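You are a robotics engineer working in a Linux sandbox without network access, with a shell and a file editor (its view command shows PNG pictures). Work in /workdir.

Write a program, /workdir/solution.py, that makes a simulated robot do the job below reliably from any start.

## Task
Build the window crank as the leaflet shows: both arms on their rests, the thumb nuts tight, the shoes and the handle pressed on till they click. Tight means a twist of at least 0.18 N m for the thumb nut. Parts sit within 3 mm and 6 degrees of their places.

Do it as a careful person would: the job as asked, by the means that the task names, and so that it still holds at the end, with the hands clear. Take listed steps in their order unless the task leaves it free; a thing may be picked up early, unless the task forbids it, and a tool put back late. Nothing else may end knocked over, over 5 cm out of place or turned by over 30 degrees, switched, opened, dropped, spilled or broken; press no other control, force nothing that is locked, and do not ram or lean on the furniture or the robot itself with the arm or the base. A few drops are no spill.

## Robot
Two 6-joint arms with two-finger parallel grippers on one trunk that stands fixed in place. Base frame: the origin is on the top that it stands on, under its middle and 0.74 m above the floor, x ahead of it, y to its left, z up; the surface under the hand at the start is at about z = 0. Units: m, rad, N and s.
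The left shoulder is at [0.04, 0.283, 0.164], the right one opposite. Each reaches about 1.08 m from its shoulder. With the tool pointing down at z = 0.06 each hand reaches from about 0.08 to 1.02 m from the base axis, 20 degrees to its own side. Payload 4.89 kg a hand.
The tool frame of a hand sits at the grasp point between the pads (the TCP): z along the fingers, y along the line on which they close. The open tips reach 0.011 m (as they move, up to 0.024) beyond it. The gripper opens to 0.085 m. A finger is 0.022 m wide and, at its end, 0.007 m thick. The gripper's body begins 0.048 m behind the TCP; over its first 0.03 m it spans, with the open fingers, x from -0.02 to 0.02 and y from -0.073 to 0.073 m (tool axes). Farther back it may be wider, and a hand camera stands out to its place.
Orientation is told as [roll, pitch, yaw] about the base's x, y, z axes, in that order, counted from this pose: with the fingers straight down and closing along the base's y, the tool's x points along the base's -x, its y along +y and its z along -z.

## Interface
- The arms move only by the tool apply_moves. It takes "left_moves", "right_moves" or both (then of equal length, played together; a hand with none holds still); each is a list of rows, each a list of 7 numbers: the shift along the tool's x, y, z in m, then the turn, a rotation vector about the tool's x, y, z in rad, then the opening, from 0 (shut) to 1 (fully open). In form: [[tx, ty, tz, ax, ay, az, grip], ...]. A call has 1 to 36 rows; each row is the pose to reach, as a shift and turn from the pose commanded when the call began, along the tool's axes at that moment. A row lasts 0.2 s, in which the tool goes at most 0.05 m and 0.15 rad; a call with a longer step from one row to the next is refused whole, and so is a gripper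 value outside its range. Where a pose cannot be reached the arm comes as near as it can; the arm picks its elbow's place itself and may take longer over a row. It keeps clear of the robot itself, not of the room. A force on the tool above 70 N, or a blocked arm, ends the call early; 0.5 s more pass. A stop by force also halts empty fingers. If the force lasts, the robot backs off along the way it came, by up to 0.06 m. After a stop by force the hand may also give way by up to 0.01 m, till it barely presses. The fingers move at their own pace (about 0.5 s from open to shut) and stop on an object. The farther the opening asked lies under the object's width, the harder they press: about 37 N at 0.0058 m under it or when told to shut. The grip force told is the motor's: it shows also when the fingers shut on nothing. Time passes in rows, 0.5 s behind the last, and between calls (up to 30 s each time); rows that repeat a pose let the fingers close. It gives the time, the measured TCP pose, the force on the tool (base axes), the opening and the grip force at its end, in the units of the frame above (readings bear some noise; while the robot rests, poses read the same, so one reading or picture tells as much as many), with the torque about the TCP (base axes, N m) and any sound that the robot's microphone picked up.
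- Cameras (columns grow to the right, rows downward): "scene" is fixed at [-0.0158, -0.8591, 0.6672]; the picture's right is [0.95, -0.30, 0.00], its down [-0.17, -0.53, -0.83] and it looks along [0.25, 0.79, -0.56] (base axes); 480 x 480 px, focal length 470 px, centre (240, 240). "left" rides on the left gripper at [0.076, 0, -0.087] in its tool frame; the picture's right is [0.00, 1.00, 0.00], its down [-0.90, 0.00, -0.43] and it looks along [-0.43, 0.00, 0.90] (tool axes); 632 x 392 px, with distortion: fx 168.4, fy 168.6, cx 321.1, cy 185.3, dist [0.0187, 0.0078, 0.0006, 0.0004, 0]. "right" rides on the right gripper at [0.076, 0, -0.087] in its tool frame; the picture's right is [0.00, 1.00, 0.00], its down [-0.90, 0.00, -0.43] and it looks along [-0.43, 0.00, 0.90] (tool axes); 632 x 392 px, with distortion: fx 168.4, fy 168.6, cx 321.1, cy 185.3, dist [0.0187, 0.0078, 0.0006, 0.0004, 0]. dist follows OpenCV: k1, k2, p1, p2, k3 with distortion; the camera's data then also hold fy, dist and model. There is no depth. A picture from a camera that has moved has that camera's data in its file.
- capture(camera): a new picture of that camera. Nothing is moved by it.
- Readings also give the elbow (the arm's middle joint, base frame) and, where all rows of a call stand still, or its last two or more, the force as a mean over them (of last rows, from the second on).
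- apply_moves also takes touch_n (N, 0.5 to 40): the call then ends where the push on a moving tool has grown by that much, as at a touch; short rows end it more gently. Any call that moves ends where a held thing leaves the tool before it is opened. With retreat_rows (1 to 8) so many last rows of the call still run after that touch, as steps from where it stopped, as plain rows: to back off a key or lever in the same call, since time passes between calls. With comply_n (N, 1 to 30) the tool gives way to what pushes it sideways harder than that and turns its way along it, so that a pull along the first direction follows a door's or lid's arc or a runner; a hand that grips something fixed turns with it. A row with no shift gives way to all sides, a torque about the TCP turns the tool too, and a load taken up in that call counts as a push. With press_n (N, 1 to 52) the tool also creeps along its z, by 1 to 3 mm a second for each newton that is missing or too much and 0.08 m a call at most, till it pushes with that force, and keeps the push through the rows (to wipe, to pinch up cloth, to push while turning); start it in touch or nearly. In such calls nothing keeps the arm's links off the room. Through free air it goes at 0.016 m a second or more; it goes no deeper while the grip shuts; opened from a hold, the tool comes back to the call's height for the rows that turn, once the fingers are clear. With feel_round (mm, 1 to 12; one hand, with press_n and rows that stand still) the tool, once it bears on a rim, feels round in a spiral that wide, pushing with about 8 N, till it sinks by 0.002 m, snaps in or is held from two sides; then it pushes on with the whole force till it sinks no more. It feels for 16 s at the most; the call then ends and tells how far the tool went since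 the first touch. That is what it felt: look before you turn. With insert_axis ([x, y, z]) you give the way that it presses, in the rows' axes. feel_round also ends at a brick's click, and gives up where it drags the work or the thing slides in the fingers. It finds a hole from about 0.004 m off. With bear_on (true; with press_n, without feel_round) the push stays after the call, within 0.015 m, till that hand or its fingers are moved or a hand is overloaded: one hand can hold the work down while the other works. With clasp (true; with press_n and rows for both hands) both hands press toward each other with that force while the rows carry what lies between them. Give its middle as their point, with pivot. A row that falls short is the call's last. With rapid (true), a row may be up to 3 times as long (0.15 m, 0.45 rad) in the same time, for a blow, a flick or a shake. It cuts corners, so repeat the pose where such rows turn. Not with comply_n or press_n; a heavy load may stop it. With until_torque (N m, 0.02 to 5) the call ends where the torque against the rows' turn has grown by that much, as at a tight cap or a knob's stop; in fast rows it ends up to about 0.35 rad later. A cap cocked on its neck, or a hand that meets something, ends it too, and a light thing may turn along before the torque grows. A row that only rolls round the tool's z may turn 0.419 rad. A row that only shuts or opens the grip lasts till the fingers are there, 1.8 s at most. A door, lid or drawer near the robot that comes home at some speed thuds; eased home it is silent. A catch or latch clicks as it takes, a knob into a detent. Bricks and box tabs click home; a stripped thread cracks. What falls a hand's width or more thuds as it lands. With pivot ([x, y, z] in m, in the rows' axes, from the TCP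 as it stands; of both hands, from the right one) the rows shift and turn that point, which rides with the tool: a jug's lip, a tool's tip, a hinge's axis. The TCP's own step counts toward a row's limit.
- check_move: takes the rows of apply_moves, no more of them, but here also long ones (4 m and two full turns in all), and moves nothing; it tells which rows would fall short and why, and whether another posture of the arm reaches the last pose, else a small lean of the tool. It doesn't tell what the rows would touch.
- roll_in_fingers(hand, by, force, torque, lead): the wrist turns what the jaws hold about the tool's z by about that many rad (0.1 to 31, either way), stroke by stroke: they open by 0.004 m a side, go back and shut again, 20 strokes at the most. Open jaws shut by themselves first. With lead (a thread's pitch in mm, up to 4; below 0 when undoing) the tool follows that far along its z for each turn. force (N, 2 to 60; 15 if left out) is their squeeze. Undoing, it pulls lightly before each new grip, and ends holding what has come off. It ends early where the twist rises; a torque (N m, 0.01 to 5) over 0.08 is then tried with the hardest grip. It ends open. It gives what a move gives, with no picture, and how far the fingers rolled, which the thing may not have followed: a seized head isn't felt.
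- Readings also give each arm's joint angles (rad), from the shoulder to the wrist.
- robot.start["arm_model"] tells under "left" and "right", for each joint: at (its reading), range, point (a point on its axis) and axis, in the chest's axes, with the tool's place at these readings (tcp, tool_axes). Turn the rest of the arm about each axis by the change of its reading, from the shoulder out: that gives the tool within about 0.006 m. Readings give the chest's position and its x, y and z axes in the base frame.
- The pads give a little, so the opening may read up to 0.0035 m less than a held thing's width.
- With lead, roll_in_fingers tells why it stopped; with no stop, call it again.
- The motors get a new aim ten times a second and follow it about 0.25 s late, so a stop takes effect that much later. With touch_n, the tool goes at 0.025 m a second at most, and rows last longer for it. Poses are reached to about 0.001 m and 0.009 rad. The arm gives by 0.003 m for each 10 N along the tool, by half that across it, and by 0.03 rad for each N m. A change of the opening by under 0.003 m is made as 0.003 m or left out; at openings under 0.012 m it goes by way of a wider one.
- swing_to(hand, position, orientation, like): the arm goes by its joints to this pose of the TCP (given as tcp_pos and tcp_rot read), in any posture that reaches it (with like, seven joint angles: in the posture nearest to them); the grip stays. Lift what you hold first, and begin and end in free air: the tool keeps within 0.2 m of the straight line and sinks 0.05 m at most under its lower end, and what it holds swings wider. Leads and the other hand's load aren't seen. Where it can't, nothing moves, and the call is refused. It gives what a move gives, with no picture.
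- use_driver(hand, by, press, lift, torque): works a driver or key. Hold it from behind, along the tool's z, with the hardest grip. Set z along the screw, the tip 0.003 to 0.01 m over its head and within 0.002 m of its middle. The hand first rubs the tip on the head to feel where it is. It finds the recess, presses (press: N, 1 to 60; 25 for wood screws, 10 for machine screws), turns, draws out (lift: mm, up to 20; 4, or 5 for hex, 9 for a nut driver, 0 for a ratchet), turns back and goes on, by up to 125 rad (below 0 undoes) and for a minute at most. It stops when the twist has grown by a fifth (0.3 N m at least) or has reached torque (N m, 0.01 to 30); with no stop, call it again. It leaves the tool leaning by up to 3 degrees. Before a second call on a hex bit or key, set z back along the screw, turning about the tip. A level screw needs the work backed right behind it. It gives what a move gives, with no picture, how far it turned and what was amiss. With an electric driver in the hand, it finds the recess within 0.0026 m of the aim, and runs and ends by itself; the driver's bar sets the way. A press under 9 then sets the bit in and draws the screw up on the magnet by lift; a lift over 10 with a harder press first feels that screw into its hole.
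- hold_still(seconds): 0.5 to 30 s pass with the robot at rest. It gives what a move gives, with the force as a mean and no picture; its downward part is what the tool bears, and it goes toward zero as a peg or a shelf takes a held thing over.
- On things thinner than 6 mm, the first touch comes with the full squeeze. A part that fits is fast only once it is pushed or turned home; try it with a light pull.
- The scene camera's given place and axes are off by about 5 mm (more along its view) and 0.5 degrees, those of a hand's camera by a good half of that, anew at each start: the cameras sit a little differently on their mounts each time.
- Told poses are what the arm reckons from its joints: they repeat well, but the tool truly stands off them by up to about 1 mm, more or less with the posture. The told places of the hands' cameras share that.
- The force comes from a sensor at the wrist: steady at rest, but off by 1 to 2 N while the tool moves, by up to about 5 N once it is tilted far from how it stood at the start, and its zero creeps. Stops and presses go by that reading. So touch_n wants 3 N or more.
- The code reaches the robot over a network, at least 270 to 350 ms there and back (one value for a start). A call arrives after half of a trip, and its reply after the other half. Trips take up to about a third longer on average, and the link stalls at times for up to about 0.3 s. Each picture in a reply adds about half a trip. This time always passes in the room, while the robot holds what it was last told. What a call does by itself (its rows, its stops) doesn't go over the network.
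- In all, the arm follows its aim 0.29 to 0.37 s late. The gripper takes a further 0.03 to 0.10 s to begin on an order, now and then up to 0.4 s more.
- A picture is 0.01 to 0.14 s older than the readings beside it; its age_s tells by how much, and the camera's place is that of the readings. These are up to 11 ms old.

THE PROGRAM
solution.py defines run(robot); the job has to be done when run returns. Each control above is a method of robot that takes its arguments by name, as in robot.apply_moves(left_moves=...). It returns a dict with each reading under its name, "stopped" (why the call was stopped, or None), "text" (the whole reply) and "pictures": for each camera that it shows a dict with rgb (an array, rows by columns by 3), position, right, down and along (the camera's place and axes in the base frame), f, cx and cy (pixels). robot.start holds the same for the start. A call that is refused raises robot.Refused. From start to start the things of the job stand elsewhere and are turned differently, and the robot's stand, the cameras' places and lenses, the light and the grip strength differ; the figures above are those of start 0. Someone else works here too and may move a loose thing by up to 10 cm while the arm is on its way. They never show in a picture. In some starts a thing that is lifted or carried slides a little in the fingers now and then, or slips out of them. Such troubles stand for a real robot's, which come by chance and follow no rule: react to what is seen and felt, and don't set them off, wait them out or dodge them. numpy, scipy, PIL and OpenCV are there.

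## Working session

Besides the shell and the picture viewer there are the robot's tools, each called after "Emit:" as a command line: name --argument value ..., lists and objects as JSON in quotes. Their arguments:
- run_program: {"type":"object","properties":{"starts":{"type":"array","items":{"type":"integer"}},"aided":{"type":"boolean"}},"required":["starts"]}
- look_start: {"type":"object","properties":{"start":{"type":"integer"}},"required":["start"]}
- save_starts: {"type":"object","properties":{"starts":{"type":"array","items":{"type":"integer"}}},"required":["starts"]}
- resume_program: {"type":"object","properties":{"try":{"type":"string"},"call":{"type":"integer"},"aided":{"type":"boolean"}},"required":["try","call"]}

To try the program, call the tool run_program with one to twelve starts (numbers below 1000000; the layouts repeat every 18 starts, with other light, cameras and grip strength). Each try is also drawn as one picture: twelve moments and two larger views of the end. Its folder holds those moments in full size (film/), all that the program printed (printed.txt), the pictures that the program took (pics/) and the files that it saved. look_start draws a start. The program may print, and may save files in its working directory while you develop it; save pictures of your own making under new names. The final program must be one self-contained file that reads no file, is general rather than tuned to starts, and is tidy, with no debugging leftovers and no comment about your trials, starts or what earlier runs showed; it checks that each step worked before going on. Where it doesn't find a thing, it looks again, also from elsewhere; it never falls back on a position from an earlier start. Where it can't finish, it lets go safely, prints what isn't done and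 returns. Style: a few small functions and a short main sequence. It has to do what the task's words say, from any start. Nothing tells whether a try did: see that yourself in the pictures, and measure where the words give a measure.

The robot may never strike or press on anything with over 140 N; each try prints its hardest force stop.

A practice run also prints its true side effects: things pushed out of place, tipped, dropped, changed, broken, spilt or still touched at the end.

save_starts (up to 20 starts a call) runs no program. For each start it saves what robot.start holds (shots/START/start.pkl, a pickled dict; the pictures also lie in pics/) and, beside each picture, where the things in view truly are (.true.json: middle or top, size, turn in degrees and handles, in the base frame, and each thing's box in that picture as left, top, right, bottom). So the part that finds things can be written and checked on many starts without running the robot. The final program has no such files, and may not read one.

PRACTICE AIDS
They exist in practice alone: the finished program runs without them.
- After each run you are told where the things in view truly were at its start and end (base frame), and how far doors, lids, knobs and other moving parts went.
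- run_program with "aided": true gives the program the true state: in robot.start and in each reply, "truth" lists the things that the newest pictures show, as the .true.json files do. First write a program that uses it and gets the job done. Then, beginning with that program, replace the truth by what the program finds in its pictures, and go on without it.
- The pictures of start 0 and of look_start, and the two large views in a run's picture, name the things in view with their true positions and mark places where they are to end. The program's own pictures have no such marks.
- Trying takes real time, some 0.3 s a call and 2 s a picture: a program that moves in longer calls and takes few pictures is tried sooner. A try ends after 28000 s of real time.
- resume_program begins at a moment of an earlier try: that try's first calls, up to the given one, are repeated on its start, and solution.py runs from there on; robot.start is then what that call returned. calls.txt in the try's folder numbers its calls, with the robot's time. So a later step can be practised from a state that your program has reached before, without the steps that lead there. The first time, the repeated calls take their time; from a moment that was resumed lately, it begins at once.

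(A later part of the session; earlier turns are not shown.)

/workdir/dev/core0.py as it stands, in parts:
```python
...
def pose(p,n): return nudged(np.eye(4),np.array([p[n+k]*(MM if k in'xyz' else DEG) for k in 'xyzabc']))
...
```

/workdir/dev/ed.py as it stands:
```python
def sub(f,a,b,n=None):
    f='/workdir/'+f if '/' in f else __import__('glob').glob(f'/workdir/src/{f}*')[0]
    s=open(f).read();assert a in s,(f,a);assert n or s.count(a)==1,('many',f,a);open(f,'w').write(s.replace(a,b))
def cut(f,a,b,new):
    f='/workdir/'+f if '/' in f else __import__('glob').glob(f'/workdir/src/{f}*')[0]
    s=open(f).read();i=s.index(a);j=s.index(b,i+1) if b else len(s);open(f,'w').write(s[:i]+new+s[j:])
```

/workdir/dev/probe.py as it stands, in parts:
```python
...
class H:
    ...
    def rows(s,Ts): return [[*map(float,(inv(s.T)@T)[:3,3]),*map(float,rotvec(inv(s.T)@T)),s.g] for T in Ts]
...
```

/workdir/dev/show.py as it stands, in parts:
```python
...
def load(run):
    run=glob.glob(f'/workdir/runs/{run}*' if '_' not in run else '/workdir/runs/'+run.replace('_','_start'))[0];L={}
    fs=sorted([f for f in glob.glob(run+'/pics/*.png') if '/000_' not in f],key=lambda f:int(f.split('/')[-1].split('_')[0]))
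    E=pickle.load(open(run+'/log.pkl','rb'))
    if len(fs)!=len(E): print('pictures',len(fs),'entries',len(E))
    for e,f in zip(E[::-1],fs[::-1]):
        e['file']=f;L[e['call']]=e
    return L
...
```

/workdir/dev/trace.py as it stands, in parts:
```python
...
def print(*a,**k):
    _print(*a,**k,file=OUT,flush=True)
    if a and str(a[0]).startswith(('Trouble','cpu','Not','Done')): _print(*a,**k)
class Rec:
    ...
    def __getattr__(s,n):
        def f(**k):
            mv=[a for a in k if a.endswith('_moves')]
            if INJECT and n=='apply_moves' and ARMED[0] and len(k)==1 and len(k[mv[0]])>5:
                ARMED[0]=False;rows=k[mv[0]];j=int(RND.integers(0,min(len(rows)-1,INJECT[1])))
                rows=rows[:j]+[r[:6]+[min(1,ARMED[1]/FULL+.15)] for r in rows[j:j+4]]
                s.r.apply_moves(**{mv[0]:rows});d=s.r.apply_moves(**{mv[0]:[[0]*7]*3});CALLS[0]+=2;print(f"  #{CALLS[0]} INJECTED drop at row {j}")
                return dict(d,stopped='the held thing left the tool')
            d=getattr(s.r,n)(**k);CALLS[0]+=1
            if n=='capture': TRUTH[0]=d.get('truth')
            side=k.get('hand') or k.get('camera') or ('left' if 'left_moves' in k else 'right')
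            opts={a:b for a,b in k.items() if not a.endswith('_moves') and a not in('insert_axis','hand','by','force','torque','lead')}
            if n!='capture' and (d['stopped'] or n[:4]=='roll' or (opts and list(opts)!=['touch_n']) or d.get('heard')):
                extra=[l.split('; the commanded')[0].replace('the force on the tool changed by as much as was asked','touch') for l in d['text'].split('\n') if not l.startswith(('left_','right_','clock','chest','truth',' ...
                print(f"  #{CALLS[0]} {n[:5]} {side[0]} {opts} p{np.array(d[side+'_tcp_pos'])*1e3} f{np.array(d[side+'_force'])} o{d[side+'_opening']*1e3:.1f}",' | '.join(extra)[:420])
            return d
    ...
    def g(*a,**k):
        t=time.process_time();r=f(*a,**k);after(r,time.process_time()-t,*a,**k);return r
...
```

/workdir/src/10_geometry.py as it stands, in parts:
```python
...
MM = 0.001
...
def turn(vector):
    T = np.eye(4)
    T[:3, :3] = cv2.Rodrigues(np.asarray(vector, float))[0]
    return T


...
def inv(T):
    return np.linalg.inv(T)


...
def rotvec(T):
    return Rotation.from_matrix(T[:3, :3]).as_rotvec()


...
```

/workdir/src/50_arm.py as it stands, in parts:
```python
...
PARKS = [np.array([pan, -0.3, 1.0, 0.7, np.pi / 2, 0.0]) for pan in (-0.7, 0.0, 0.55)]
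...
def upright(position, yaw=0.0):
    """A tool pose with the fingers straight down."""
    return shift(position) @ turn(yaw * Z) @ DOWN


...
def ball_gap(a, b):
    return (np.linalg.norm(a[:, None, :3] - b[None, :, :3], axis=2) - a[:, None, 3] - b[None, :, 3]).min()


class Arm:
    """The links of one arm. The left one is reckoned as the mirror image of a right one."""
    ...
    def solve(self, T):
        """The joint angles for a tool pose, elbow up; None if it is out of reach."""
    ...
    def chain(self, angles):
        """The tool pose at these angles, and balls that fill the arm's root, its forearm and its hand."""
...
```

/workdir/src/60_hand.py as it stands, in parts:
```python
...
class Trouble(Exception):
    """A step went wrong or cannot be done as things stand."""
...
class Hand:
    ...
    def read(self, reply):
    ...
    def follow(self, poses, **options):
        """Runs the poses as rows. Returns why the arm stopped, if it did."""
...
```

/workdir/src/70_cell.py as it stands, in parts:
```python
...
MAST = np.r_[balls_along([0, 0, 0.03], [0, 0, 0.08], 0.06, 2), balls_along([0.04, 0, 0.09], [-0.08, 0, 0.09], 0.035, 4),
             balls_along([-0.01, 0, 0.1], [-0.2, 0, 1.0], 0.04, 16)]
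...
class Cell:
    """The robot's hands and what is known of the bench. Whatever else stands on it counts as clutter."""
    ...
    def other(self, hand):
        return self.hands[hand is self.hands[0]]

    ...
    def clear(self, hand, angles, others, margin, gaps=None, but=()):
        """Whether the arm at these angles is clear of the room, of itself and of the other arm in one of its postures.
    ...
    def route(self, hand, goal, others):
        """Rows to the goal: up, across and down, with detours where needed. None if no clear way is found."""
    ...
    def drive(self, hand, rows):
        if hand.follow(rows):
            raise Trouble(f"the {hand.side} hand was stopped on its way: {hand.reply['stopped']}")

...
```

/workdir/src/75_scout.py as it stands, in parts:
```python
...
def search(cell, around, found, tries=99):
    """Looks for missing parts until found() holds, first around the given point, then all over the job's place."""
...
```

Emit:
run_program --starts '[60,61,62,63,64,65,66,67,68,69,70,71]' --aided true

```text
start 60: the program ran to its end; ended at 1479 s after 482 calls; force stops 0; side effects: none; picture: runs/025_start60/film.png
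truly, at the start (base frame, m): crank operator base middle [0.347, 0.022, 0.056], turned -91.0 degrees; bushing middle [0.308, 0.43, 0.006], turned -48.0 degrees; gear arm middle [0.373, 0.37, 0.028], turned 180.0 degrees; gear arm middle [0.373, 0.28, 0.028], turned 180.0 degrees; worm shaft middle [0.405, -0.235, 0.025], turned -90.0 degrees; gear cover middle [0.298, -0.229, 0.018], turned 89.0 degrees; slide shoe middle [0.368, 0.222, 0.009], turned 175.0 degrees; thumb nut middle [0.425, -0.295, 0.018], turned -119.0 degrees; thumb nut middle [0.29, -0.384, 0.01], turned -176.0 degrees; crank handle middle [0.219, -0.286, 0.019], turned -19.0 degrees; leaflet middle [0.595, 0.038, 0.133], turned -90.0 degrees; worm parts board middle [0.33, -0.285, 0.013], turned -90.0 degrees; faucet body middle [0.4, 0.69, 0.071], turned -90.0 degrees
truly, at the end (base frame, m): crank operator base middle [0.345, 0.021, 0.056], turned -91.0 degrees; gear arm middle [0.345, -0.068, 0.085], turned -90.0 degrees; gear arm middle [0.347, 0.11, 0.085], turned 89.0 degrees; worm shaft middle [0.331, 0.022, 0.08], turned 65.0 degrees; gear cover middle [0.345, 0.021, 0.092], turned 89.0 degrees; slide shoe middle [0.349, 0.178, 0.089], turned 173.0 degrees; thumb nut middle [0.346, 0.053, 0.109], turned -113.0 degrees; slide shoe middle [0.345, -0.136, 0.089], turned 139.0 degrees; thumb nut middle [0.345, -0.01, 0.109], turned -108.0 degrees; crank handle middle [0.271, 0.022, 0.053], turned -91.0 degrees; leaflet middle [0.595, 0.038, 0.133], turned -90.0 degrees; gear parts board middle [0.33, 0.325, 0.011], turned -90.0 degrees; worm parts board middle [0.33, -0.285, 0.013], turned -90.0 degrees
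Trouble: the fingers did not close on the nut
Trouble: the nut slipped out of the fingers
judge arm2 arm1 wor1 cov0 sho2 nut1 sho3 nut1 han1
cpu 89 calls 482

start 61: the program ran to its end; ended at 2267 s after 771 calls; force stops 0; side effects: none; picture: runs/025_start61/film.png
truly, at the start (base frame, m): crank operator base middle [0.351, -0.076, 0.056], turned -85.0 degrees; bushing middle [0.267, 0.157, 0.015], turned -8.0 degrees; gear arm middle [0.373, 0.27, 0.028], turned 180.0 degrees; bushing middle [0.182, 0.329, 0.006], turned -93.0 degrees; gear arm middle [0.373, 0.18, 0.028], turned 180.0 degrees; worm shaft middle [0.405, -0.335, 0.025], turned -90.0 degrees; gear cover middle [0.305, -0.385, 0.018], turned -90.0 degrees; slide shoe middle [0.222, 0.23, 0.016], turned 46.0 degrees; thumb nut middle [0.491, -0.347, 0.009], turned -131.0 degrees; slide shoe middle [0.16, 0.195, 0.007], turned 146.0 degrees; crank handle middle [0.219, -0.386, 0.019], turned -20.0 degrees; leaflet middle [0.588, -0.062, 0.133], turned -90.0 degrees; gear parts board middle [0.33, 0.225, 0.011], turned -90.0 degrees; worm parts board middle [0.33, -0.385, 0.013], turned -90.0 degrees
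truly, at the end (base frame, m): crank operator base middle [0.351, -0.077, 0.056], turned -85.0 degrees; gear arm middle [0.345, 0.011, 0.085], turned 93.0 degrees; gear cover middle [0.35, -0.076, 0.092], turned -85.0 degrees; slide shoe middle [0.341, 0.08, 0.089], turned 34.0 degrees; thumb nut middle [0.348, -0.045, 0.109], turned -142.0 degrees; worm parts board middle [0.33, -0.385, 0.013], turned -90.0 degrees; gear parts board middle [0.33, 0.225, 0.011], turned -90.0 degrees; faucet body middle [0.4, 0.59, 0.071], turned -90.0 degrees; pepperoni pizza slice middle [0.165, -0.85, 0.021], turned -87.0 degrees; olive pizza slice middle [0.25, -0.85, 0.021], turned -90.0 degrees; serving board middle [0.25, -0.85, 0.005], turned -90.0 degrees; basil pizza slice middle [0.335, -0.85, 0.021], turned -93.0 degrees
Trouble: the handle is not on its seat
Trouble: no loose handle was found
Trouble: no loose handle was found
Trouble: no loose handle was found
Trouble: no loose handle was found
Trouble: no loose handle was found
Trouble: no loose handle was found
FAILED 15 Trouble('it failed 7 times') 
cpu 219 calls 771

start 62: the program ran to its end; ended at 465 s after 162 calls; force stops 0; side effects: crank bushing0 is still touched; picture: runs/025_start62/film.png
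truly, at the start (base frame, m): crank operator base middle [0.329, 0.023, 0.056], turned -90.0 degrees; gear arm middle [0.373, 0.37, 0.028], turned 180.0 degrees; bushing middle [0.187, 0.327, 0.015], turned 133.0 degrees; gear arm middle [0.373, 0.28, 0.028], turned 180.0 degrees; worm shaft middle [0.403, -0.267, 0.025], turned -97.0 degrees; gear cover middle [0.322, -0.384, 0.018], turned -1.0 degrees; slide shoe middle [0.274, 0.425, 0.007], turned 43.0 degrees; thumb nut middle [0.409, -0.32, 0.018], turned -20.0 degrees; thumb nut middle [0.397, -0.188, 0.009], turned -173.0 degrees; crank handle middle [0.212, -0.293, 0.019], turned -28.0 degrees; leaflet middle [0.59, 0.02, 0.133], turned -90.0 degrees; gear parts board middle [0.33, 0.325, 0.011], turned -90.0 degrees; worm parts board middle [0.323, -0.307, 0.013], turned -97.0 degrees; faucet body middle [0.4, 0.69, 0.071], turned -90.0 degrees
truly, at the end (base frame, m): crank operator base middle [0.329, 0.023, 0.056], turned -90.0 degrees; bushing middle [0.171, 0.406, 0.023], turned -87.0 degrees; gear arm middle [0.373, 0.37, 0.028], turned -180.0 degrees; bushing middle [0.329, 0.055, 0.072], turned 44.0 degrees; gear arm middle [0.373, 0.28, 0.028], turned -180.0 degrees; worm shaft middle [0.315, 0.024, 0.08], turned -91.0 degrees; gear cover middle [0.322, -0.384, 0.018], turned -1.0 degrees; slide shoe middle [0.274, 0.425, 0.007], turned 43.0 degrees; thumb nut middle [0.409, -0.32, 0.018], turned -20.0 degrees; slide shoe middle [0.164, 0.272, 0.009], turned 76.0 degrees; thumb nut middle [0.397, -0.188, 0.009], turned -173.0 degrees; crank handle middle [0.212, -0.293, 0.019], turned -30.0 degrees; gear parts board middle [0.33, 0.325, 0.011], turned -90.0 degrees; faucet body middle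 [0.4, 0.69, 0.071], turned -90.0 degrees
Trouble: the right hand was stopped on its way: None
Trouble: the right hand was stopped on its way: stopped in row 4 (right hand): the arm was blocked (hand on something outside); the commanded pose is now the measured one
Trouble: the right hand was stopped on its way: None
Trouble: the right hand was stopped on its way: None
Trouble: the right hand was stopped on its way: None
Trouble: the right hand was stopped on its way: None
Trouble: the right hand was stopped on its way: None
FAILED 3 Trouble('it failed 7 times') 
cpu 47 calls 162

start 63: the program ran to its end; ended at 1468 s after 468 calls; force stops 0; side effects: none; picture: runs/025_start63/film.png
truly, at the start (base frame, m): crank operator base middle [0.259, 0.044, 0.056], turned 137.0 degrees; bushing middle [0.18, 0.411, 0.015], turned 149.0 degrees; gear arm middle [0.315, 0.419, 0.028], turned -173.0 degrees; bushing middle [0.202, 0.349, 0.015], turned 96.0 degrees; gear arm middle [0.326, 0.33, 0.028], turned -173.0 degrees; worm shaft middle [0.355, -0.235, 0.025], turned -90.0 degrees; gear cover middle [0.255, -0.285, 0.018], turned -90.0 degrees; slide shoe middle [0.203, 0.277, 0.016], turned 157.0 degrees; thumb nut middle [0.191, -0.351, 0.018], turned 71.0 degrees; slide shoe middle [0.155, 0.311, 0.016], turned 132.0 degrees; thumb nut middle [0.217, -0.186, 0.012], turned -11.0 degrees; crank handle middle [0.169, -0.286, 0.019], turned -20.0 degrees; leaflet middle [0.542, 0.028, 0.133], turned -89.0 degrees; faucet body middle [0.35, 0.69, 0.071], turned -90.0 degrees; leaflet middle [0.544, 1.03, 0.133], turned -90.0 degrees
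truly, at the end (base frame, m): crank operator base middle [0.256, 0.045, 0.056], turned 137.0 degrees; gear arm middle [0.192, 0.106, 0.085], turned 137.0 degrees; gear arm middle [0.321, -0.016, 0.085], turned -43.0 degrees; worm shaft middle [0.267, 0.056, 0.08], turned -54.0 degrees; gear cover middle [0.257, 0.044, 0.092], turned -44.0 degrees; slide shoe middle [0.371, -0.063, 0.089], turned 135.0 degrees; thumb nut middle [0.233, 0.067, 0.109], turned 111.0 degrees; slide shoe middle [0.142, 0.153, 0.089], turned 23.0 degrees; thumb nut middle [0.279, 0.023, 0.109], turned 159.0 degrees; crank handle middle [0.308, 0.1, 0.053], turned 137.0 degrees; leaflet middle [0.542, 0.028, 0.133], turned -89.0 degrees; gear parts board middle [0.277, 0.369, 0.011], turned -83.0 degrees; worm parts board middle [0.278, -0.28, 0.013], turned -93.0 degrees
Trouble: the right hand was stopped on its way: None
Trouble: the right hand was stopped on its way: None
Trouble: the right hand was stopped on its way: None
Trouble: the right hand was stopped on its way: None
Trouble: the right hand was stopped on its way: None
Trouble: the right hand was stopped on its way: None
judge arm1 arm1 wor1 cov1 sho1 nut1 sho2 nut1 han1
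cpu 82 calls 468

start 64: the program ran to its end; ended at 1505 s after 531 calls; force stops 0; side effects: none; picture: runs/025_start64/film.png
truly, at the start (base frame, m): crank operator base middle [0.371, -0.082, 0.056], turned -91.0 degrees; bushing middle [0.19, 0.123, 0.011], turned -180.0 degrees; gear arm middle [0.371, 0.266, 0.028], turned -180.0 degrees; bushing middle [0.167, 0.312, 0.011], turned -112.0 degrees; gear arm middle [0.371, 0.176, 0.028], turned -180.0 degrees; worm shaft middle [0.405, -0.335, 0.025], turned -90.0 degrees; gear cover middle [0.305, -0.385, 0.018], turned -90.0 degrees; slide shoe middle [0.271, 0.329, 0.007], turned 134.0 degrees; thumb nut middle [0.237, -0.491, 0.009], turned 44.0 degrees; slide shoe middle [0.259, 0.229, 0.016], turned -151.0 degrees; thumb nut middle [0.376, -0.491, 0.009], turned -116.0 degrees; crank handle middle [0.219, -0.386, 0.019], turned -20.0 degrees; leaflet middle [0.594, -0.088, 0.133], turned -91.0 degrees; worm parts board middle [0.33, -0.385, 0.013], turned -90.0 degrees; gear parts board middle [0.328, 0.22, 0.011], turned -90.0 degrees
truly, at the end (base frame, m): slide shoe middle [0.271, 0.329, 0.007], turned 134.0 degrees; slide shoe middle [0.259, 0.229, 0.016], turned -151.0 degrees; crank handle middle [0.219, -0.388, 0.019], turned -20.0 degrees; gear parts board middle [0.328, 0.22, 0.011], turned -90.0 degrees; worm parts board middle [0.331, -0.386, 0.013], turned -89.0 degrees; pepperoni pizza slice middle [0.165, -0.85, 0.021], turned -87.0 degrees; olive pizza slice middle [0.25, -0.85, 0.021], turned -90.0 degrees; serving board middle [0.25, -0.85, 0.005], turned -90.0 degrees; faucet body middle [0.4, 0.59, 0.071], turned -90.0 degrees; basil pizza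 slice middle [0.335, -0.85, 0.021], turned -93.0 degrees
Trouble: the arm does not go down to its seat
Trouble: the fingers did not close on the nut
Trouble: the fingers did not close on the nut
Trouble: the nut does not sit on its stud's end
Trouble: the nut slipped out of the fingers
Trouble: no loose nut was found
Trouble: no loose nut was found
Trouble: no loose nut was found
FAILED 8 Trouble('it failed 7 times') 
cpu 125 calls 531

start 65: the program ran to its end; ended at 831 s after 283 calls; force stops 0; side effects: none; picture: runs/025_start65/film.png
truly, at the start (base frame, m): crank operator base middle [0.386, -0.065, 0.056], turned -87.0 degrees; bushing middle [0.247, 0.181, 0.015], turned 57.0 degrees; gear arm middle [0.373, 0.27, 0.028], turned 180.0 degrees; bushing middle [0.263, 0.333, 0.006], turned -40.0 degrees; gear arm middle [0.373, 0.18, 0.028], turned 180.0 degrees; worm shaft middle [0.402, -0.346, 0.025], turned -91.0 degrees; gear cover middle [0.324, -0.441, 0.018], turned -118.0 degrees; slide shoe middle [0.188, 0.174, 0.016], turned 110.0 degrees; thumb nut middle [0.22, -0.315, 0.018], turned -89.0 degrees; thumb nut middle [0.33, -0.295, 0.012], turned -36.0 degrees; crank handle middle [0.215, -0.392, 0.019], turned -21.0 degrees; leaflet middle [0.59, -0.08, 0.133], turned -90.0 degrees; gear parts board middle [0.33, 0.225, 0.011], turned -90.0 degrees; worm parts board middle [0.326, -0.394, 0.013], turned -91.0 degrees; faucet body middle [0.4, 0.59, 0.071], turned -90.0 degrees
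truly, at the end (base frame, m): crank operator base middle [0.385, -0.065, 0.056], turned -87.0 degrees; gear arm middle [0.391, -0.153, 0.085], turned -86.0 degrees; gear arm middle [0.381, 0.022, 0.085], turned 93.0 degrees; worm shaft middle [0.371, -0.066, 0.08], turned -87.0 degrees; gear cover middle [0.386, -0.066, 0.092], turned 93.0 degrees; slide shoe middle [0.188, 0.174, 0.016], turned 110.0 degrees; thumb nut middle [0.22, -0.315, 0.018], turned -89.0 degrees; slide shoe middle [0.171, 0.272, 0.007], turned 140.0 degrees; thumb nut middle [0.384, -0.034, 0.109], turned 149.0 degrees; crank handle middle [0.215, -0.392, 0.019], turned -22.0 degrees; worm parts board middle [0.326, -0.394, 0.013], turned -91.0 degrees
Trouble: the left hand was stopped on its way: None
Trouble: the left hand was stopped on its way: None
Trouble: the left hand was stopped on its way: None
Trouble: the left hand was stopped on its way: None
Trouble: the left hand was stopped on its way: None
Trouble: the left hand was stopped on its way: None
Trouble: the left hand was stopped on its way: None
FAILED 8 Trouble('it failed 7 times') 
cpu 59 calls 283

start 66: the program ran to its end; ended at 458 s after 174 calls; force stops 1, the hardest at 70 N; side effects: none; picture: runs/025_start66/film.png
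truly, at the start (base frame, m): crank operator base middle [0.417, 0.03, 0.056], turned -89.0 degrees; bushing middle [0.291, 0.39, 0.015], turned -110.0 degrees; gear arm middle [0.423, 0.421, 0.028], turned -170.0 degrees; bushing middle [0.17, 0.3, 0.006], turned 70.0 degrees; gear arm middle [0.439, 0.332, 0.028], turned -170.0 degrees; worm shaft middle [0.405, -0.235, 0.025], turned -90.0 degrees; gear cover middle [0.312, -0.321, 0.018], turned 93.0 degrees; slide shoe middle [0.304, 0.222, 0.007], turned 30.0 degrees; thumb nut middle [0.441, -0.175, 0.013], turned 90.0 degrees; slide shoe middle [0.263, 0.342, 0.016], turned -65.0 degrees; thumb nut middle [0.486, -0.392, 0.009], turned -152.0 degrees; crank handle middle [0.219, -0.286, 0.019], turned -20.0 degrees; leaflet middle [0.593, 0.019, 0.133], turned -89.0 degrees; gear parts board middle [0.388, 0.369, 0.011], turned -80.0 degrees; worm parts board middle [0.33, -0.285, 0.013], turned -90.0 degrees
truly, at the end (base frame, m): crank operator base middle [0.417, 0.03, 0.056], turned -89.0 degrees; bushing middle [0.416, 0.061, 0.072], turned -156.0 degrees; gear arm middle [0.423, 0.421, 0.028], turned -170.0 degrees; bushing middle [0.17, 0.3, 0.006], turned 70.0 degrees; gear arm middle [0.439, 0.332, 0.028], turned -170.0 degrees; worm shaft middle [0.403, 0.029, 0.08], turned -89.0 degrees; gear cover middle [0.312, -0.321, 0.018], turned 93.0 degrees; slide shoe middle [0.304, 0.222, 0.007], turned 30.0 degrees; thumb nut middle [0.441, -0.175, 0.013], turned 90.0 degrees; slide shoe middle [0.263, 0.342, 0.016], turned -65.0 degrees; thumb nut middle [0.486, -0.392, 0.009], turned -152.0 degrees; crank handle middle [0.219, -0.286, 0.019], turned -21.0 degrees; gear parts board middle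 [0.388, 0.369, 0.011], turned -80.0 degrees
Trouble: the right hand was stopped on its way: stopped in row 19 (right hand): the force on the tool passed its limit at 70 N (the readings are from after the stop); the commanded pose is now the measured one
Trouble: the fingers did not close on the bushing
Trouble: the right hand was stopped on its way: None
Trouble: the right hand was stopped on its way: None
Trouble: the right hand was stopped on its way: None
Trouble: the right hand was stopped on its way: None
Trouble: the right hand was stopped on its way: None
FAILED 3 Trouble('it failed 7 times') 
cpu 55 calls 174

start 67: the program ran to its end; ended at 413 s after 144 calls; force stops 0; side effects: none; picture: runs/025_start67/film.png
truly, at the start (base frame, m): crank operator base middle [0.297, -0.338, 0.056], turned -93.0 degrees; bushing middle [0.442, -0.062, 0.006], turned 48.0 degrees; gear arm middle [0.323, 0.02, 0.028], turned -180.0 degrees; bushing middle [0.383, -0.128, 0.006], turned -69.0 degrees; gear arm middle [0.323, -0.07, 0.028], turned -180.0 degrees; worm shaft middle [0.343, -0.597, 0.025], turned -94.0 degrees; gear cover middle [0.126, -0.737, 0.009], turned -15.0 degrees; thumb nut middle [0.371, -0.739, 0.018], turned 6.0 degrees; thumb nut middle [0.395, -0.641, 0.018], turned -144.0 degrees; crank handle middle [0.154, -0.636, 0.019], turned -25.0 degrees; worm parts board middle [0.265, -0.642, 0.013], turned -94.0 degrees; leaflet middle [0.541, -0.338, 0.133], turned -89.0 degrees; gear parts board middle [0.28, -0.025, 0.011], turned -90.0 degrees
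truly, at the end (base frame, m): crank operator base middle [0.297, -0.338, 0.056], turned -93.0 degrees; bushing middle [0.442, -0.062, 0.006], turned 48.0 degrees; gear arm middle [0.323, 0.02, 0.028], turned -180.0 degrees; bushing middle [0.383, -0.128, 0.006], turned -69.0 degrees; gear arm middle [0.323, -0.07, 0.028], turned -180.0 degrees; worm shaft middle [0.343, -0.597, 0.025], turned -94.0 degrees; gear cover middle [0.126, -0.737, 0.009], turned -15.0 degrees; slide shoe middle [0.121, -0.107, 0.007], turned -20.0 degrees; thumb nut middle [0.371, -0.739, 0.018], turned 6.0 degrees; slide shoe middle [0.134, 0.078, 0.009], turned 15.0 degrees; thumb nut middle [0.395, -0.641, 0.018], turned -144.0 degrees; crank handle middle [0.154, -0.636, 0.019], turned -25.0 degrees; leaflet middle [0.541, -0.338, 0.133], turned -89.0 degrees; gear parts board middle [0.28, -0.025, 0.011], turned -90.0 degrees
Trouble: the crank side's label was not found
Trouble: the crank side's label was not found
Trouble: the crank side's label was not found
Trouble: the crank side's label was not found
Trouble: the left hand was stopped on its way: None
Trouble: the left hand was stopped on its way: stopped in row 11 (left hand): the arm was blocked (hand on something outside); the commanded pose is now the measured one
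Trouble: the crank side's label was not found
FAILED 0 Trouble('it failed 7 times') 
cpu 74 calls 144

start 68: the program ran to its end; ended at 843 s after 296 calls; force stops 0; side effects: none; picture: runs/025_start68/film.png
truly, at the start (base frame, m): crank operator base middle [0.396, 0.03, 0.056], turned -81.0 degrees; bushing middle [0.337, 0.432, 0.006], turned 129.0 degrees; gear arm middle [0.373, 0.37, 0.028], turned 180.0 degrees; bushing middle [0.176, 0.389, 0.011], turned 0.0 degrees; gear arm middle [0.373, 0.28, 0.028], turned 180.0 degrees; worm shaft middle [0.405, -0.235, 0.025], turned -90.0 degrees; gear cover middle [0.419, -0.381, 0.015], turned 86.0 degrees; slide shoe middle [0.27, 0.424, 0.007], turned 157.0 degrees; thumb nut middle [0.328, -0.371, 0.018], turned 114.0 degrees; slide shoe middle [0.218, 0.217, 0.009], turned -163.0 degrees; leaflet middle [0.59, 0.017, 0.133], turned -89.0 degrees; gear parts board middle [0.33, 0.325, 0.011], turned -90.0 degrees; worm parts board middle [0.33, -0.285, 0.013], turned -90.0 degrees
truly, at the end (base frame, m): crank operator base middle [0.395, 0.03, 0.056], turned -81.0 degrees; bushing middle [0.337, 0.432, 0.006], turned 129.0 degrees; gear arm middle [0.373, 0.37, 0.028], turned 180.0 degrees; bushing middle [0.176, 0.389, 0.011], turned 0.0 degrees; gear arm middle [0.373, 0.28, 0.028], turned 180.0 degrees; worm shaft middle [0.381, 0.028, 0.08], turned -81.0 degrees; gear cover middle [0.419, -0.381, 0.015], turned 86.0 degrees; slide shoe middle [0.27, 0.424, 0.007], turned 157.0 degrees; thumb nut middle [0.328, -0.371, 0.018], turned 113.0 degrees; slide shoe middle [0.218, 0.217, 0.009], turned -163.0 degrees; thumb nut middle [0.266, -0.384, 0.011], turned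 0.0 degrees; crank handle middle [0.219, -0.286, 0.019], turned -22.0 degrees; gear parts board middle [0.33, 0.325, 0.011], turned -90.0 degrees; worm parts board middle [0.33, -0.285, 0.013], turned -90.0 degrees; faucet body middle [0.4, 0.69, 0.071], turned -90.0 degrees; olive pizza slice middle [0.25, -0.75, 0.021], turned -90.0 degrees
Trouble: the worm does not go down to its seat
Trouble: the worm does not go down to its seat
Trouble: the worm does not go down to its seat
Trouble: the worm is not on its seat
Trouble: no loose worm was found
Trouble: no loose worm was found
Trouble: no loose worm was found
FAILED 1 Trouble('it failed 7 times') 
cpu 112 calls 296

start 69: the program ran to its end; ended at 1853 s after 524 calls; force stops 0; side effects: none; picture: runs/025_start69/film.png
truly, at the start (base frame, m): crank operator base middle [0.322, -0.071, 0.056], turned -75.0 degrees; bushing middle [0.216, 0.332, 0.006], turned 49.0 degrees; gear arm middle [0.323, 0.27, 0.028], turned -180.0 degrees; bushing middle [0.121, 0.247, 0.006], turned -44.0 degrees; gear arm middle [0.323, 0.18, 0.028], turned -180.0 degrees; worm shaft middle [0.355, -0.335, 0.025], turned -90.0 degrees; gear cover middle [0.257, -0.331, 0.018], turned -96.0 degrees; slide shoe middle [0.219, 0.18, 0.016], turned 32.0 degrees; thumb nut middle [0.44, -0.365, 0.009], turned 37.0 degrees; slide shoe middle [0.125, 0.174, 0.011], turned 79.0 degrees; thumb nut middle [0.257, -0.417, 0.018], turned -180.0 degrees; crank handle middle [0.169, -0.386, 0.019], turned -19.0 degrees; leaflet middle [0.54, -0.08, 0.133], turned -90.0 degrees; gear parts board middle [0.28, 0.225, 0.011], turned -90.0 degrees; worm parts board middle [0.28, -0.385, 0.013], turned -90.0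 degrees
truly, at the end (base frame, m): crank operator base middle [0.32, -0.073, 0.056], turned -76.0 degrees; gear arm middle [0.343, -0.158, 0.085], turned -75.0 degrees; gear arm middle [0.3, 0.012, 0.085], turned 104.0 degrees; worm shaft middle [0.307, -0.076, 0.08], turned -76.0 degrees; gear cover middle [0.321, -0.073, 0.092], turned -75.0 degrees; slide shoe middle [0.284, 0.079, 0.089], turned 31.0 degrees; thumb nut middle [0.313, -0.042, 0.109], turned 64.0 degrees; slide shoe middle [0.361, -0.224, 0.089], turned -92.0 degrees; thumb nut middle [0.328, -0.103, 0.109], turned 152.0 degrees; crank handle middle [0.169, -0.386, 0.019], turned -21.0 degrees; worm parts board middle [0.28, -0.386, 0.013], turned -90.0 degrees; leaflet middle [0.54, -0.08, 0.133], turned -90.0 degrees
Trouble: the left hand was stopped on its way: None
Trouble: the handle lies where no hand can take it
Trouble: the handle lies where no hand can take it
Trouble: no handle could be made out from close by
Trouble: the handle lies where no hand can take it
Trouble: the handle lies where no hand can take it
Trouble: the handle lies where no hand can take it
FAILED 15 Trouble('it failed 7 times') 
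cpu 122 calls 524

start 70: the program ran to its end; ended at 516 s after 166 calls; force stops 0; side effects: none; picture: runs/025_start70/film.png
truly, at the start (base frame, m): crank operator base middle [0.364, -0.02, 0.056], turned -93.0 degrees; bushing middle [0.204, 0.164, 0.006], turned -114.0 degrees; gear arm middle [0.373, 0.32, 0.028], turned 180.0 degrees; bushing middle [0.178, 0.361, 0.011], turned 88.0 degrees; gear arm middle [0.373, 0.23, 0.028], turned 180.0 degrees; worm shaft middle [0.386, -0.274, 0.025], turned -87.0 degrees; gear cover middle [0.199, -0.438, 0.013], turned 8.0 degrees; slide shoe middle [0.223, 0.218, 0.016], turned -150.0 degrees; thumb nut middle [0.41, -0.308, 0.018], turned -79.0 degrees; slide shoe middle [0.176, 0.236, 0.007], turned 146.0 degrees; thumb nut middle [0.276, -0.293, 0.018], turned -122.0 degrees; crank handle middle [0.203, -0.335, 0.019], turned -17.0 degrees; leaflet middle [0.594, -0.015, 0.133], turned -90.0 degrees; worm parts board middle [0.314, -0.329, 0.013], turned -87.0 degrees; gear parts board middle [0.33, 0.275, 0.011], turned -90.0 degrees
truly, at the end (base frame, m): crank operator base middle [0.364, -0.02, 0.056], turned -93.0 degrees; bushing middle [0.365, 0.012, 0.072], turned -39.0 degrees; gear arm middle [0.373, 0.32, 0.028], turned 180.0 degrees; bushing middle [0.178, 0.361, 0.011], turned 88.0 degrees; gear arm middle [0.373, 0.23, 0.028], turned 180.0 degrees; worm shaft middle [0.349, -0.018, 0.08], turned -93.0 degrees; gear cover middle [0.199, -0.434, 0.009], turned 9.0 degrees; slide shoe middle [0.223, 0.218, 0.016], turned -150.0 degrees; slide shoe middle [0.176, 0.236, 0.007], turned 146.0 degrees; thumb nut middle [0.276, -0.287, 0.018], turned -125.0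 degrees; crank handle middle [0.201, -0.326, 0.019], turned -20.0 degrees; gear parts board middle [0.33, 0.275, 0.011], turned -90.0 degrees; faucet body middle [0.4, 0.64, 0.071], turned -90.0 degrees
Trouble: the right hand was stopped on its way: None
Trouble: the right hand was stopped on its way: None
Trouble: the right hand was stopped on its way: None
Trouble: the right hand was stopped on its way: None
Trouble: the right hand was stopped on its way: None
Trouble: the right hand was stopped on its way: None
Trouble: the right hand was stopped on its way: None
FAILED 3 Trouble('it failed 7 times') 
cpu 39 calls 166

start 71: the program ran to its end; ended at 456 s after 147 calls; force stops 0; side effects: none; picture: runs/025_start71/film.png
truly, at the start (base frame, m): crank operator base middle [0.336, 0.015, 0.056], turned -115.0 degrees; bushing middle [0.25, 0.263, 0.015], turned 1.0 degrees; gear arm middle [0.338, 0.4, 0.028], turned -169.0 degrees; bushing middle [0.17, 0.307, 0.015], turned -154.0 degrees; gear arm middle [0.356, 0.312, 0.028], turned -169.0 degrees; worm shaft middle [0.389, -0.234, 0.025], turned -91.0 degrees; gear cover middle [0.468, -0.332, 0.015], turned -4.0 degrees; slide shoe middle [0.244, 0.344, 0.016], turned -147.0 degrees; thumb nut middle [0.46, -0.392, 0.009], turned -176.0 degrees; slide shoe middle [0.213, 0.225, 0.007], turned -167.0 degrees; thumb nut middle [0.332, -0.363, 0.018], turned 175.0 degrees; crank handle middle [0.202, -0.282, 0.019], turned -21.0 degrees; leaflet middle [0.581, -0.05, 0.133], turned -89.0 degrees; worm parts board middle [0.313, -0.283, 0.013], turned -91.0 degrees; gear parts board middle [0.304, 0.348, 0.011], turned -79.0 degrees
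truly, at the end (base frame, m): crank operator base middle [0.336, 0.015, 0.056], turned -115.0 degrees; bushing middle [0.25, 0.263, 0.015], turned 1.0 degrees; gear arm middle [0.338, 0.4, 0.028], turned -169.0 degrees; bushing middle [0.17, 0.307, 0.015], turned -154.0 degrees; gear arm middle [0.356, 0.312, 0.028], turned -169.0 degrees; worm shaft middle [0.389, -0.234, 0.025], turned -91.0 degrees; gear cover middle [0.468, -0.332, 0.015], turned -4.0 degrees; thumb nut middle [0.46, -0.392, 0.009], turned -176.0 degrees; slide shoe middle [0.213, 0.225, 0.007], turned -167.0 degrees; thumb nut middle [0.332, -0.363, 0.018], turned 175.0 degrees; crank handle middle [0.202, -0.282, 0.019], turned -21.0 degrees; leaflet middle [0.581, -0.05, 0.133], turned -89.0 degrees; worm parts board middle [0.313, -0.283, 0.013], turned -91.0 degrees; gear parts board middle [0.304, 0.348, 0.011], turned -79.0 degrees
Trouble: the crank side's label was not found
Trouble: the crank side's label was not found
Trouble: the crank side's label was not found
Trouble: the crank side's label was not found
Trouble: the crank side's label was not found
Trouble: the crank side's label was not found
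Trouble: the crank side's label was not found
FAILED 0 Trouble('it failed 7 times') 
cpu 72 calls 147
```

```bash
cd /workdir; python3 - <<'E'
exec(open('dev/ed.py').read())
sub('dev/trace.py',"or d.get('heard')):","or d.get('heard') or 'short' in d['text'] or 'near as' in d['text'] or n=='check_move'):")
sub('dev/trace.py',"""print(f"  #{CALLS[0]} {n[:5]} {side[0]} {opts} p""","""print(f"  #{CALLS[0]} check",d['text'][:400]) if n=='check_move' else print(f"  #{CALLS[0]} {n[:5]} {side[0]} {opts} p""")
sub('70','''        if hand.follow(rows):
            raise Trouble(f"the {hand.side} hand was stopped on its way: {hand.reply['stopped']}")''','''        stopped = hand.follow(rows)
        if stopped:
            raise Trouble(f"the {hand.side} hand was stopped on its way: {stopped}")''')
E
cat > /tmp/ex.py <<'E'
_drive=Cell.drive
def drive(self,hand,rows):
    try: _drive(self,hand,rows)
    except Trouble:
        np.set_printoptions(precision=2)
        print('GOAL',hand.side,rows[-1][:3,3],'z',rows[-1][:3,2],'x',rows[-1][:3,0],'q',hand.arm.solve(rows[-1]),'\n now',hand.pose[:3,3],hand.angles,'other',self.other(hand).angles,'\n',[l for l in hand.reply['text'].split('\n') if not l.startswith(('left_','right_','chest','truth'))]);raise SystemError
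Cell.drive=drive
E
./mk /workdir/runs/025_start70/ck3.pkl 99 /tmp/ex.py; grep '== step' runs/025_start70/trace.txt runs/025_start65/trace.txt | tr '\n' ' '; sed -n '/== step 3/,$p' runs/025_start70/trace.txt | cut -c1-200 | head
```

```text
        print('GOAL',hand.side,rows[-1][:3,3],'z',rows[-1][:3,2],'x',rows[-1][:3,0],'q',hand.arm.sol
Cell.drive=drive
runs/025_start70/trace.txt:== step 1 at call 47 runs/025_start70/trace.txt:== step 2 at call 71 runs/025_start70/trace.txt:== step 3 at call 96 runs/025_start65/trace.txt:== step 1 at call 44 runs/025_start65/trace.txt:== step 2 at call 66 runs/025_start65/trace.txt:== step 3 at call 91 runs/025_start65/trace.txt:== step 4 at call 118 runs/025_start65/trace.txt:== step 5 at call 145 runs/025_start65/trace.txt:== step 6 at call 175 runs/025_start65/trace.txt:== step 7 at call 200 runs/025_start65/trace.txt:== step 8 at call 248 == step 3 at call 96
bushing
Trouble: the right hand was stopped on its way: None
Trouble: the right hand was stopped on its way: None
Trouble: the right hand was stopped on its way: None
Trouble: the right hand was stopped on its way: None
Trouble: the right hand was stopped on its way: None
Trouble: the right hand was stopped on its way: None
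Trouble: the right hand was stopped on its way: None
Traceback (most recent call last):
```

Emit:
resume_program --try "025_start70" --call 96

```text
start 70: the program ran to its end; ended at 265 s after 4 calls; force stops 0; side effects: none; picture: runs/026_start70/film.png
truly, at the start (base frame, m): crank operator base middle [0.364, -0.02, 0.056], turned -93.0 degrees; bushing middle [0.204, 0.164, 0.006], turned -114.0 degrees; gear arm middle [0.373, 0.32, 0.028], turned 180.0 degrees; bushing middle [0.178, 0.361, 0.011], turned 88.0 degrees; gear arm middle [0.373, 0.23, 0.028], turned 180.0 degrees; worm shaft middle [0.386, -0.274, 0.025], turned -87.0 degrees; gear cover middle [0.199, -0.438, 0.013], turned 8.0 degrees; slide shoe middle [0.223, 0.218, 0.016], turned -150.0 degrees; thumb nut middle [0.41, -0.308, 0.018], turned -79.0 degrees; slide shoe middle [0.176, 0.236, 0.007], turned 146.0 degrees; thumb nut middle [0.276, -0.293, 0.018], turned -122.0 degrees; crank handle middle [0.203, -0.335, 0.019], turned -17.0 degrees; leaflet middle [0.594, -0.015, 0.133], turned -90.0 degrees; worm parts board middle [0.314, -0.329, 0.013], turned -87.0 degrees; gear parts board middle [0.33, 0.275, 0.011], turned -90.0 degrees
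truly, at the end (base frame, m): crank operator base middle [0.364, -0.02, 0.056], turned -93.0 degrees; bushing middle [0.365, 0.012, 0.072], turned -39.0 degrees; gear arm middle [0.373, 0.32, 0.028], turned 180.0 degrees; bushing middle [0.178, 0.361, 0.011], turned 88.0 degrees; gear arm middle [0.373, 0.23, 0.028], turned 180.0 degrees; worm shaft middle [0.349, -0.018, 0.08], turned -93.0 degrees; gear cover middle [0.199, -0.434, 0.009], turned 9.0 degrees; slide shoe middle [0.223, 0.218, 0.016], turned -150.0 degrees; thumb nut middle [0.409, -0.307, 0.018], turned -81.0 degrees; slide shoe middle [0.176, 0.236, 0.007], turned 146.0 degrees; thumb nut middle [0.276, -0.287, 0.018], turned -125.0 degrees; crank handle middle [0.201, -0.326, 0.019], turned -20.0 degrees; gear parts board middle [0.33, 0.275, 0.011], turned -90.0 degrees; faucet body middle [0.4, 0.64, 0.071], turned -90.0 degrees
FAILED 3 SystemError() ',hand.pose[:3,3],hand.angles,'other',self.other(hand).angles,'\n',[l for l in hand.reply['text'].split('\n') if not l.startswith(('left_','right_','chest','truth'))]);raise SystemError
                                                                                                                                                                                                                                                                                            ^^^^^^^^^^^^^^^^^
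SystemError

cpu 1 calls 100
```

```bash
cd /workdir; cut -c1-600 runs/026_start70/trace.txt | head -12; sed -n '97,104p' runs/025_start70/calls.txt
```

```text
== step 3 at call 96
bushing
  #100 apply r {} p[166.1 363.9  84.1] f[-0.1  0.2  1. ] o85.3 right hand out of reach, approached as far as the arm can: row 33 (row 33: the arm would meet the robot's body; short by 0.006 m and 0.0 rad)
GOAL right [0.17 0.36 0.06] z [-0.34  0.   -0.94] x [ 0.94 -0.   -0.34] q [ 1.17  0.88  1.04  1.78  1.25 -2.  ] 
 now [0.17 0.36 0.08] [ 1.17  0.86  1.01  1.72  1.25 -2.  ] other [ 0.55 -0.3   1.    0.7   1.57 -0.01] 
 ['clock: 264.8', "right hand out of reach, approached as far as the arm can: row 33 (row 33: the arm would meet the robot's body; short by 0.006 m and 0.0 rad)", "right joints allow a turn about the tool's z of: [1.222, -0.349]"]
 [(0, cell.base.pose @ shift(drop * Z) @ seat) for seat in seats])
                    ~~~~~^^^^^^^^^^^^^^^^^^^^^^^^^^^^^^^^^^^^^^^^^^^^^^^^^^^^^^^^^^^^^^^^^^^^^^^^^^^^^^
  File "solution.py", line 1391, in fetch
    part = locate(cell, kind, near)
  File "solution.py", line 1194, in locate
    if inspect(cell, part):
97 248.7 s apply_moves
98 256.3 s apply_moves
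99 256.6 s capture
100 264.4 s apply_moves
101 265.6 s apply_moves
102 267.3 s apply_moves
103 275.7 s apply_moves
104 278.3 s apply_moves
```

```bash
cd /workdir; cat > /tmp/ex.py <<'E'
def experiment(cell):
    rng=np.random.default_rng(1);out=[];raw=cell.hands[0].robot.r;shown=0
    for hand in cell.hands[::-1]:
      other=cell.other(hand);sg=1 if hand.side=='right' else -1
      for park in PARKS:
        cell.park(hand,[PARKS[1]]);cell.park(other,[park]);n=0;t0=time.time()
        while n<(70 if sg>0 else 25) and time.time()-t0<200:
            p=np.array([rng.uniform(.08,.4),sg*rng.uniform(-.5,.55),rng.uniform(.03,.2)])
            T=upright(p,rng.uniform(0,6.3))@turn(rng.uniform(-.8,.8)*Y)
            q=hand.arm.solve(T)
            if not cell.clear(hand,q,[other.angles],MM): continue
            c=hand.arm.chain(q);g=min(ball_gap(np.concatenate(c[1:])[9:],np.r_[np.concatenate(other.arm.chain(other.angles)[1:]),MAST]),ball_gap(c[1],c[3]))
            if g>.075: continue
            rows=cell.route(hand,T,[other.angles])
            if not rows: continue
            rows=[rows[i] for i in sorted(set(np.linspace(0,len(rows)-1,36).round().astype(int)))]
            steps=[inv(hand.aim)@R for R in rows]
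            try: d=raw.check_move(**{hand.side+'_moves':[[*map(float,S[:3,3]),*map(float,rotvec(S)),1.] for S in steps]})
            except raw.Refused as e: print('refused',e);continue
            n+=1;out.append((hand.side,other.angles,[hand.arm.solve(R) for R in rows],d['text']))
            if shown<2 or ('short' in d['text'] and shown<6): shown+=1;print({k:v for k,v in d.items() if k!='text'},d['text'])
    pickle.dump(out,open('probe.pkl','wb'))
E
./mk /workdir/runs/025_start70/ck3.pkl 3 /tmp/ex.py
```

```text
            if shown<2 or ('short' in d['text'] and shown<6): shown+=1;print({k:v for k,v in d.items
    pickle.dump(out,open('probe.pkl','wb'))
```

Emit:
resume_program --try "025_start70" --call 96

```text
start 70: the program ran to its end; ended at 379 s after 297 calls; force stops 0; side effects: none; picture: runs/027_start70/film.png
truly, at the start (base frame, m): crank operator base middle [0.364, -0.02, 0.056], turned -93.0 degrees; bushing middle [0.204, 0.164, 0.006], turned -114.0 degrees; gear arm middle [0.373, 0.32, 0.028], turned 180.0 degrees; bushing middle [0.178, 0.361, 0.011], turned 88.0 degrees; gear arm middle [0.373, 0.23, 0.028], turned 180.0 degrees; worm shaft middle [0.386, -0.274, 0.025], turned -87.0 degrees; gear cover middle [0.199, -0.438, 0.013], turned 8.0 degrees; slide shoe middle [0.223, 0.218, 0.016], turned -150.0 degrees; thumb nut middle [0.41, -0.308, 0.018], turned -79.0 degrees; slide shoe middle [0.176, 0.236, 0.007], turned 146.0 degrees; thumb nut middle [0.276, -0.293, 0.018], turned -122.0 degrees; crank handle middle [0.203, -0.335, 0.019], turned -17.0 degrees; leaflet middle [0.594, -0.015, 0.133], turned -90.0 degrees; worm parts board middle [0.314, -0.329, 0.013], turned -87.0 degrees; gear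 parts board middle [0.33, 0.275, 0.011], turned -90.0 degrees
truly, at the end (base frame, m): crank operator base middle [0.364, -0.02, 0.056], turned -93.0 degrees; bushing middle [0.365, 0.012, 0.072], turned -39.0 degrees; gear arm middle [0.373, 0.32, 0.028], turned 180.0 degrees; bushing middle [0.178, 0.361, 0.011], turned 88.0 degrees; gear arm middle [0.373, 0.23, 0.028], turned 180.0 degrees; worm shaft middle [0.349, -0.018, 0.08], turned -93.0 degrees; gear cover middle [0.199, -0.434, 0.009], turned 9.0 degrees; slide shoe middle [0.223, 0.218, 0.016], turned -150.0 degrees; thumb nut middle [0.409, -0.307, 0.018], turned -81.0 degrees; slide shoe middle [0.176, 0.236, 0.007], turned 146.0 degrees; thumb nut middle [0.276, -0.287, 0.018], turned -125.0 degrees; crank handle middle [0.201, -0.326, 0.019], turned -20.0 degrees
cpu 18 calls 108
```

```bash
cd /workdir; cut -c1-900 runs/027_start70/trace.txt | head -22
```

```text
== step 3 at call 96
{'stopped': None, 'every row is in reach': '', 'pictures': {}} every row is in reach
{'stopped': None, 'every row is in reach': '', 'pictures': {}} every row is in reach
{'stopped': None, 'right hand would fall short': 'row 24, 25, 26, 27, 28, 29, 30, 31, 32, 33, 34, 35 (row 24: joint 6 at its end (1 is at the shoulder); short by 0.004 m and 0.768 rad; another posture of the arm reaches the last pose)', 'pictures': {}} right hand would fall short: row 24, 25, 26, 27, 28, 29, 30, 31, 32, 33, 34, 35 (row 24: joint 6 at its end (1 is at the shoulder); short by 0.004 m and 0.768 rad; another posture of the arm reaches the last pose)
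{'stopped': None, 'right hand would fall short': 'row 23, 24, 25, 26, 27, 28, 29 (row 23: joint 6 at its end (1 is at the shoulder); short by 0.005 m and 0.942 rad; another posture of the arm reaches the last pose)', 'pictures': {}} right hand would fall short: row 23, 24, 25, 26, 27, 28, 29 (row 23: joint 6 at its end (1 is at the shoulder); short by 0.005 m and 0.942 rad; another posture of the arm reaches the last pose)
{'stopped': None, 'right hand would fall short': 'row 23, 24, 25, 26, 27, 28, 29, 30, 31, 32, 33 (row 23: joint 6 at its end (1 is at the shoulder); short by 0.006 m and 0.908 rad; another posture of the arm reaches the last pose)', 'pictures': {}} right hand would fall short: row 23, 24, 25, 26, 27, 28, 29, 30, 31, 32, 33 (row 23: joint 6 at its end (1 is at the shoulder); short by 0.006 m and 0.908 rad; another posture of the arm reaches the last pose)
{'stopped': None, 'right hand would fall short': 'row 24, 25, 26, 27, 28 (row 24: joint 6 at its end (1 is at the shoulder); short by 0.005 m and 0.873 rad; another posture of the arm reaches the last pose)', 'pictures': {}} right hand would fall short: row 24, 25, 26, 27, 28 (row 24: joint 6 at its end (1 is at the shoulder); short by 0.005 m and 0.873 rad; another posture of the arm reaches the last pose)
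cpu 18 calls 108
```

```bash
cd /workdir; cat > /tmp/w.py <<'E'
exec(open('/workdir/dev/core.py').read())
import re
s=pickle.load(open('shots/16/start.pkl','rb'));A={k:Arm(s,k) for k in('left','right')};print(A['right'].limits.T, s['arm_model']['right']['range'])
out=pickle.load(open(sys.argv[1],'rb'))
def gaps(side,q,o):
    T,root,fore,front=A[side].chain(q);oc=A['left' if side=='right' else 'right'].chain(o)
    parts=dict(up=root[9:],fore=fore,wr=front[:8],grip=front[8:]);r={}
    for n,b in parts.items():
        for m,c in dict(obase=oc[1][:5],osh=oc[1][5:9],oup=oc[1][9:],ofore=oc[2],ohand=oc[3],mast=MAST).items(): r[n+'-'+m]=ball_gap(b,c)
    for n in('wr','grip'):
        for m,c in dict(base=root[:5],sh=root[5:9],up=root[9:]).items(): r[n+'-'+m]=ball_gap(parts[n],c)
    return r
ok=collections.defaultdict(lambda:1);why=collections.Counter()
for side,o,qs,text in out:
    m=re.search(r'\(row (\d+): ([^;]*)',text);first=int(m[1])-1 if m else 99
    for q in qs[:first]:
        for k,v in gaps(side,q,o).items(): ok[k]=min(ok[k],v)
    if m:
        why[m[2]]+=1;g=gaps(side,qs[first],o)
        if 'joint' in m[2]:
            if why[m[2]]<6: print(side,m[2][:8],qs[first-1],qs[first])
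        else: print(side,o[0].round(1),m[2][:40],qs[first],[f'{k} {g[k]*1e3:.0f}' for k in sorted(g,key=g.get)[:3]])
print(why,len(out));print({k:round(v*1e3) for k,v in ok.items() if v<.09})
E
./py /tmp/w.py runs/027_start70/probe.pkl | cut -c1-400
```

```text
[[-2.93 -1.62  0.07 -1.11 -2.93 -3.01]
 [ 2.93  1.91  2.82  4.72  2.93  3.01]] [[-2.96706, 2.96706], [-1.65806, 1.95477], [0.0, 0.0], [0.03491, 2.86234], [-1.15192, 4.76475], [-2.96706, 2.96706], [-3.05433, 3.05433]]
right joint 6  [ 0.7  -0.24  2.02  1.47  1.51 -2.42] [ 0.73 -0.24  2.06  1.5   1.5  -2.52]
right joint 6  [ 0.91 -0.25  1.98  1.82  1.62 -2.15] [ 0.95 -0.25  2.02  1.87  1.62 -2.24]
right joint 6  [ 0.85 -0.06  1.75  1.81  1.59 -2.17] [ 0.89 -0.05  1.78  1.86  1.6  -2.27]
right joint 6  [ 0.8  -0.37  2.3   1.76  1.42 -2.31] [ 0.84 -0.37  2.36  1.81  1.41 -2.41]
right joint 6  [ 0.71  0.04  1.8   1.23  1.46 -2.46] [ 0.74  0.05  1.83  1.26  1.45 -2.56]
right -0.7 the arm would meet the other arm [1.21 0.29 1.96 2.61 1.58 0.02] ['grip-oup 39', 'grip-osh 42', 'wr-mast 51']
right 0.5 the arm would meet the robot's body [ 0.39 -0.78  2.5   1.48  1.51 -2.88] ['grip-sh 53', 'grip-up 63', 'grip-base 80']
left joint 3  [ 0.88  0.72  0.74  1.76  1.66 -2.22] [ 0.91  0.76  0.73  1.81  1.67 -2.31]
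Counter({'joint 6 at its end (1 is at the shoulder)': 22, 'the arm would meet the other arm': 1, "the arm would meet the robot's body": 1, 'joint 3 at its end (1 is at the shoulder)': 1}) 285
{'up-mast': 31, 'fore-mast': 25, 'wr-obase': 54, 'wr-osh': 41, 'wr-oup': 30, 'wr-ohand': 69, 'wr-mast': 26, 'grip-obase': 31, 'grip-osh': 29, 'grip-oup': 30, 'grip-ofore': 79, 'grip-ohand': 55, 'grip-mast': 25, 'wr-base': 28, 'wr-sh': 38, 'wr-up': 29, 'grip-base': 41, 'grip-sh': 33, 'grip-up': 39}
```

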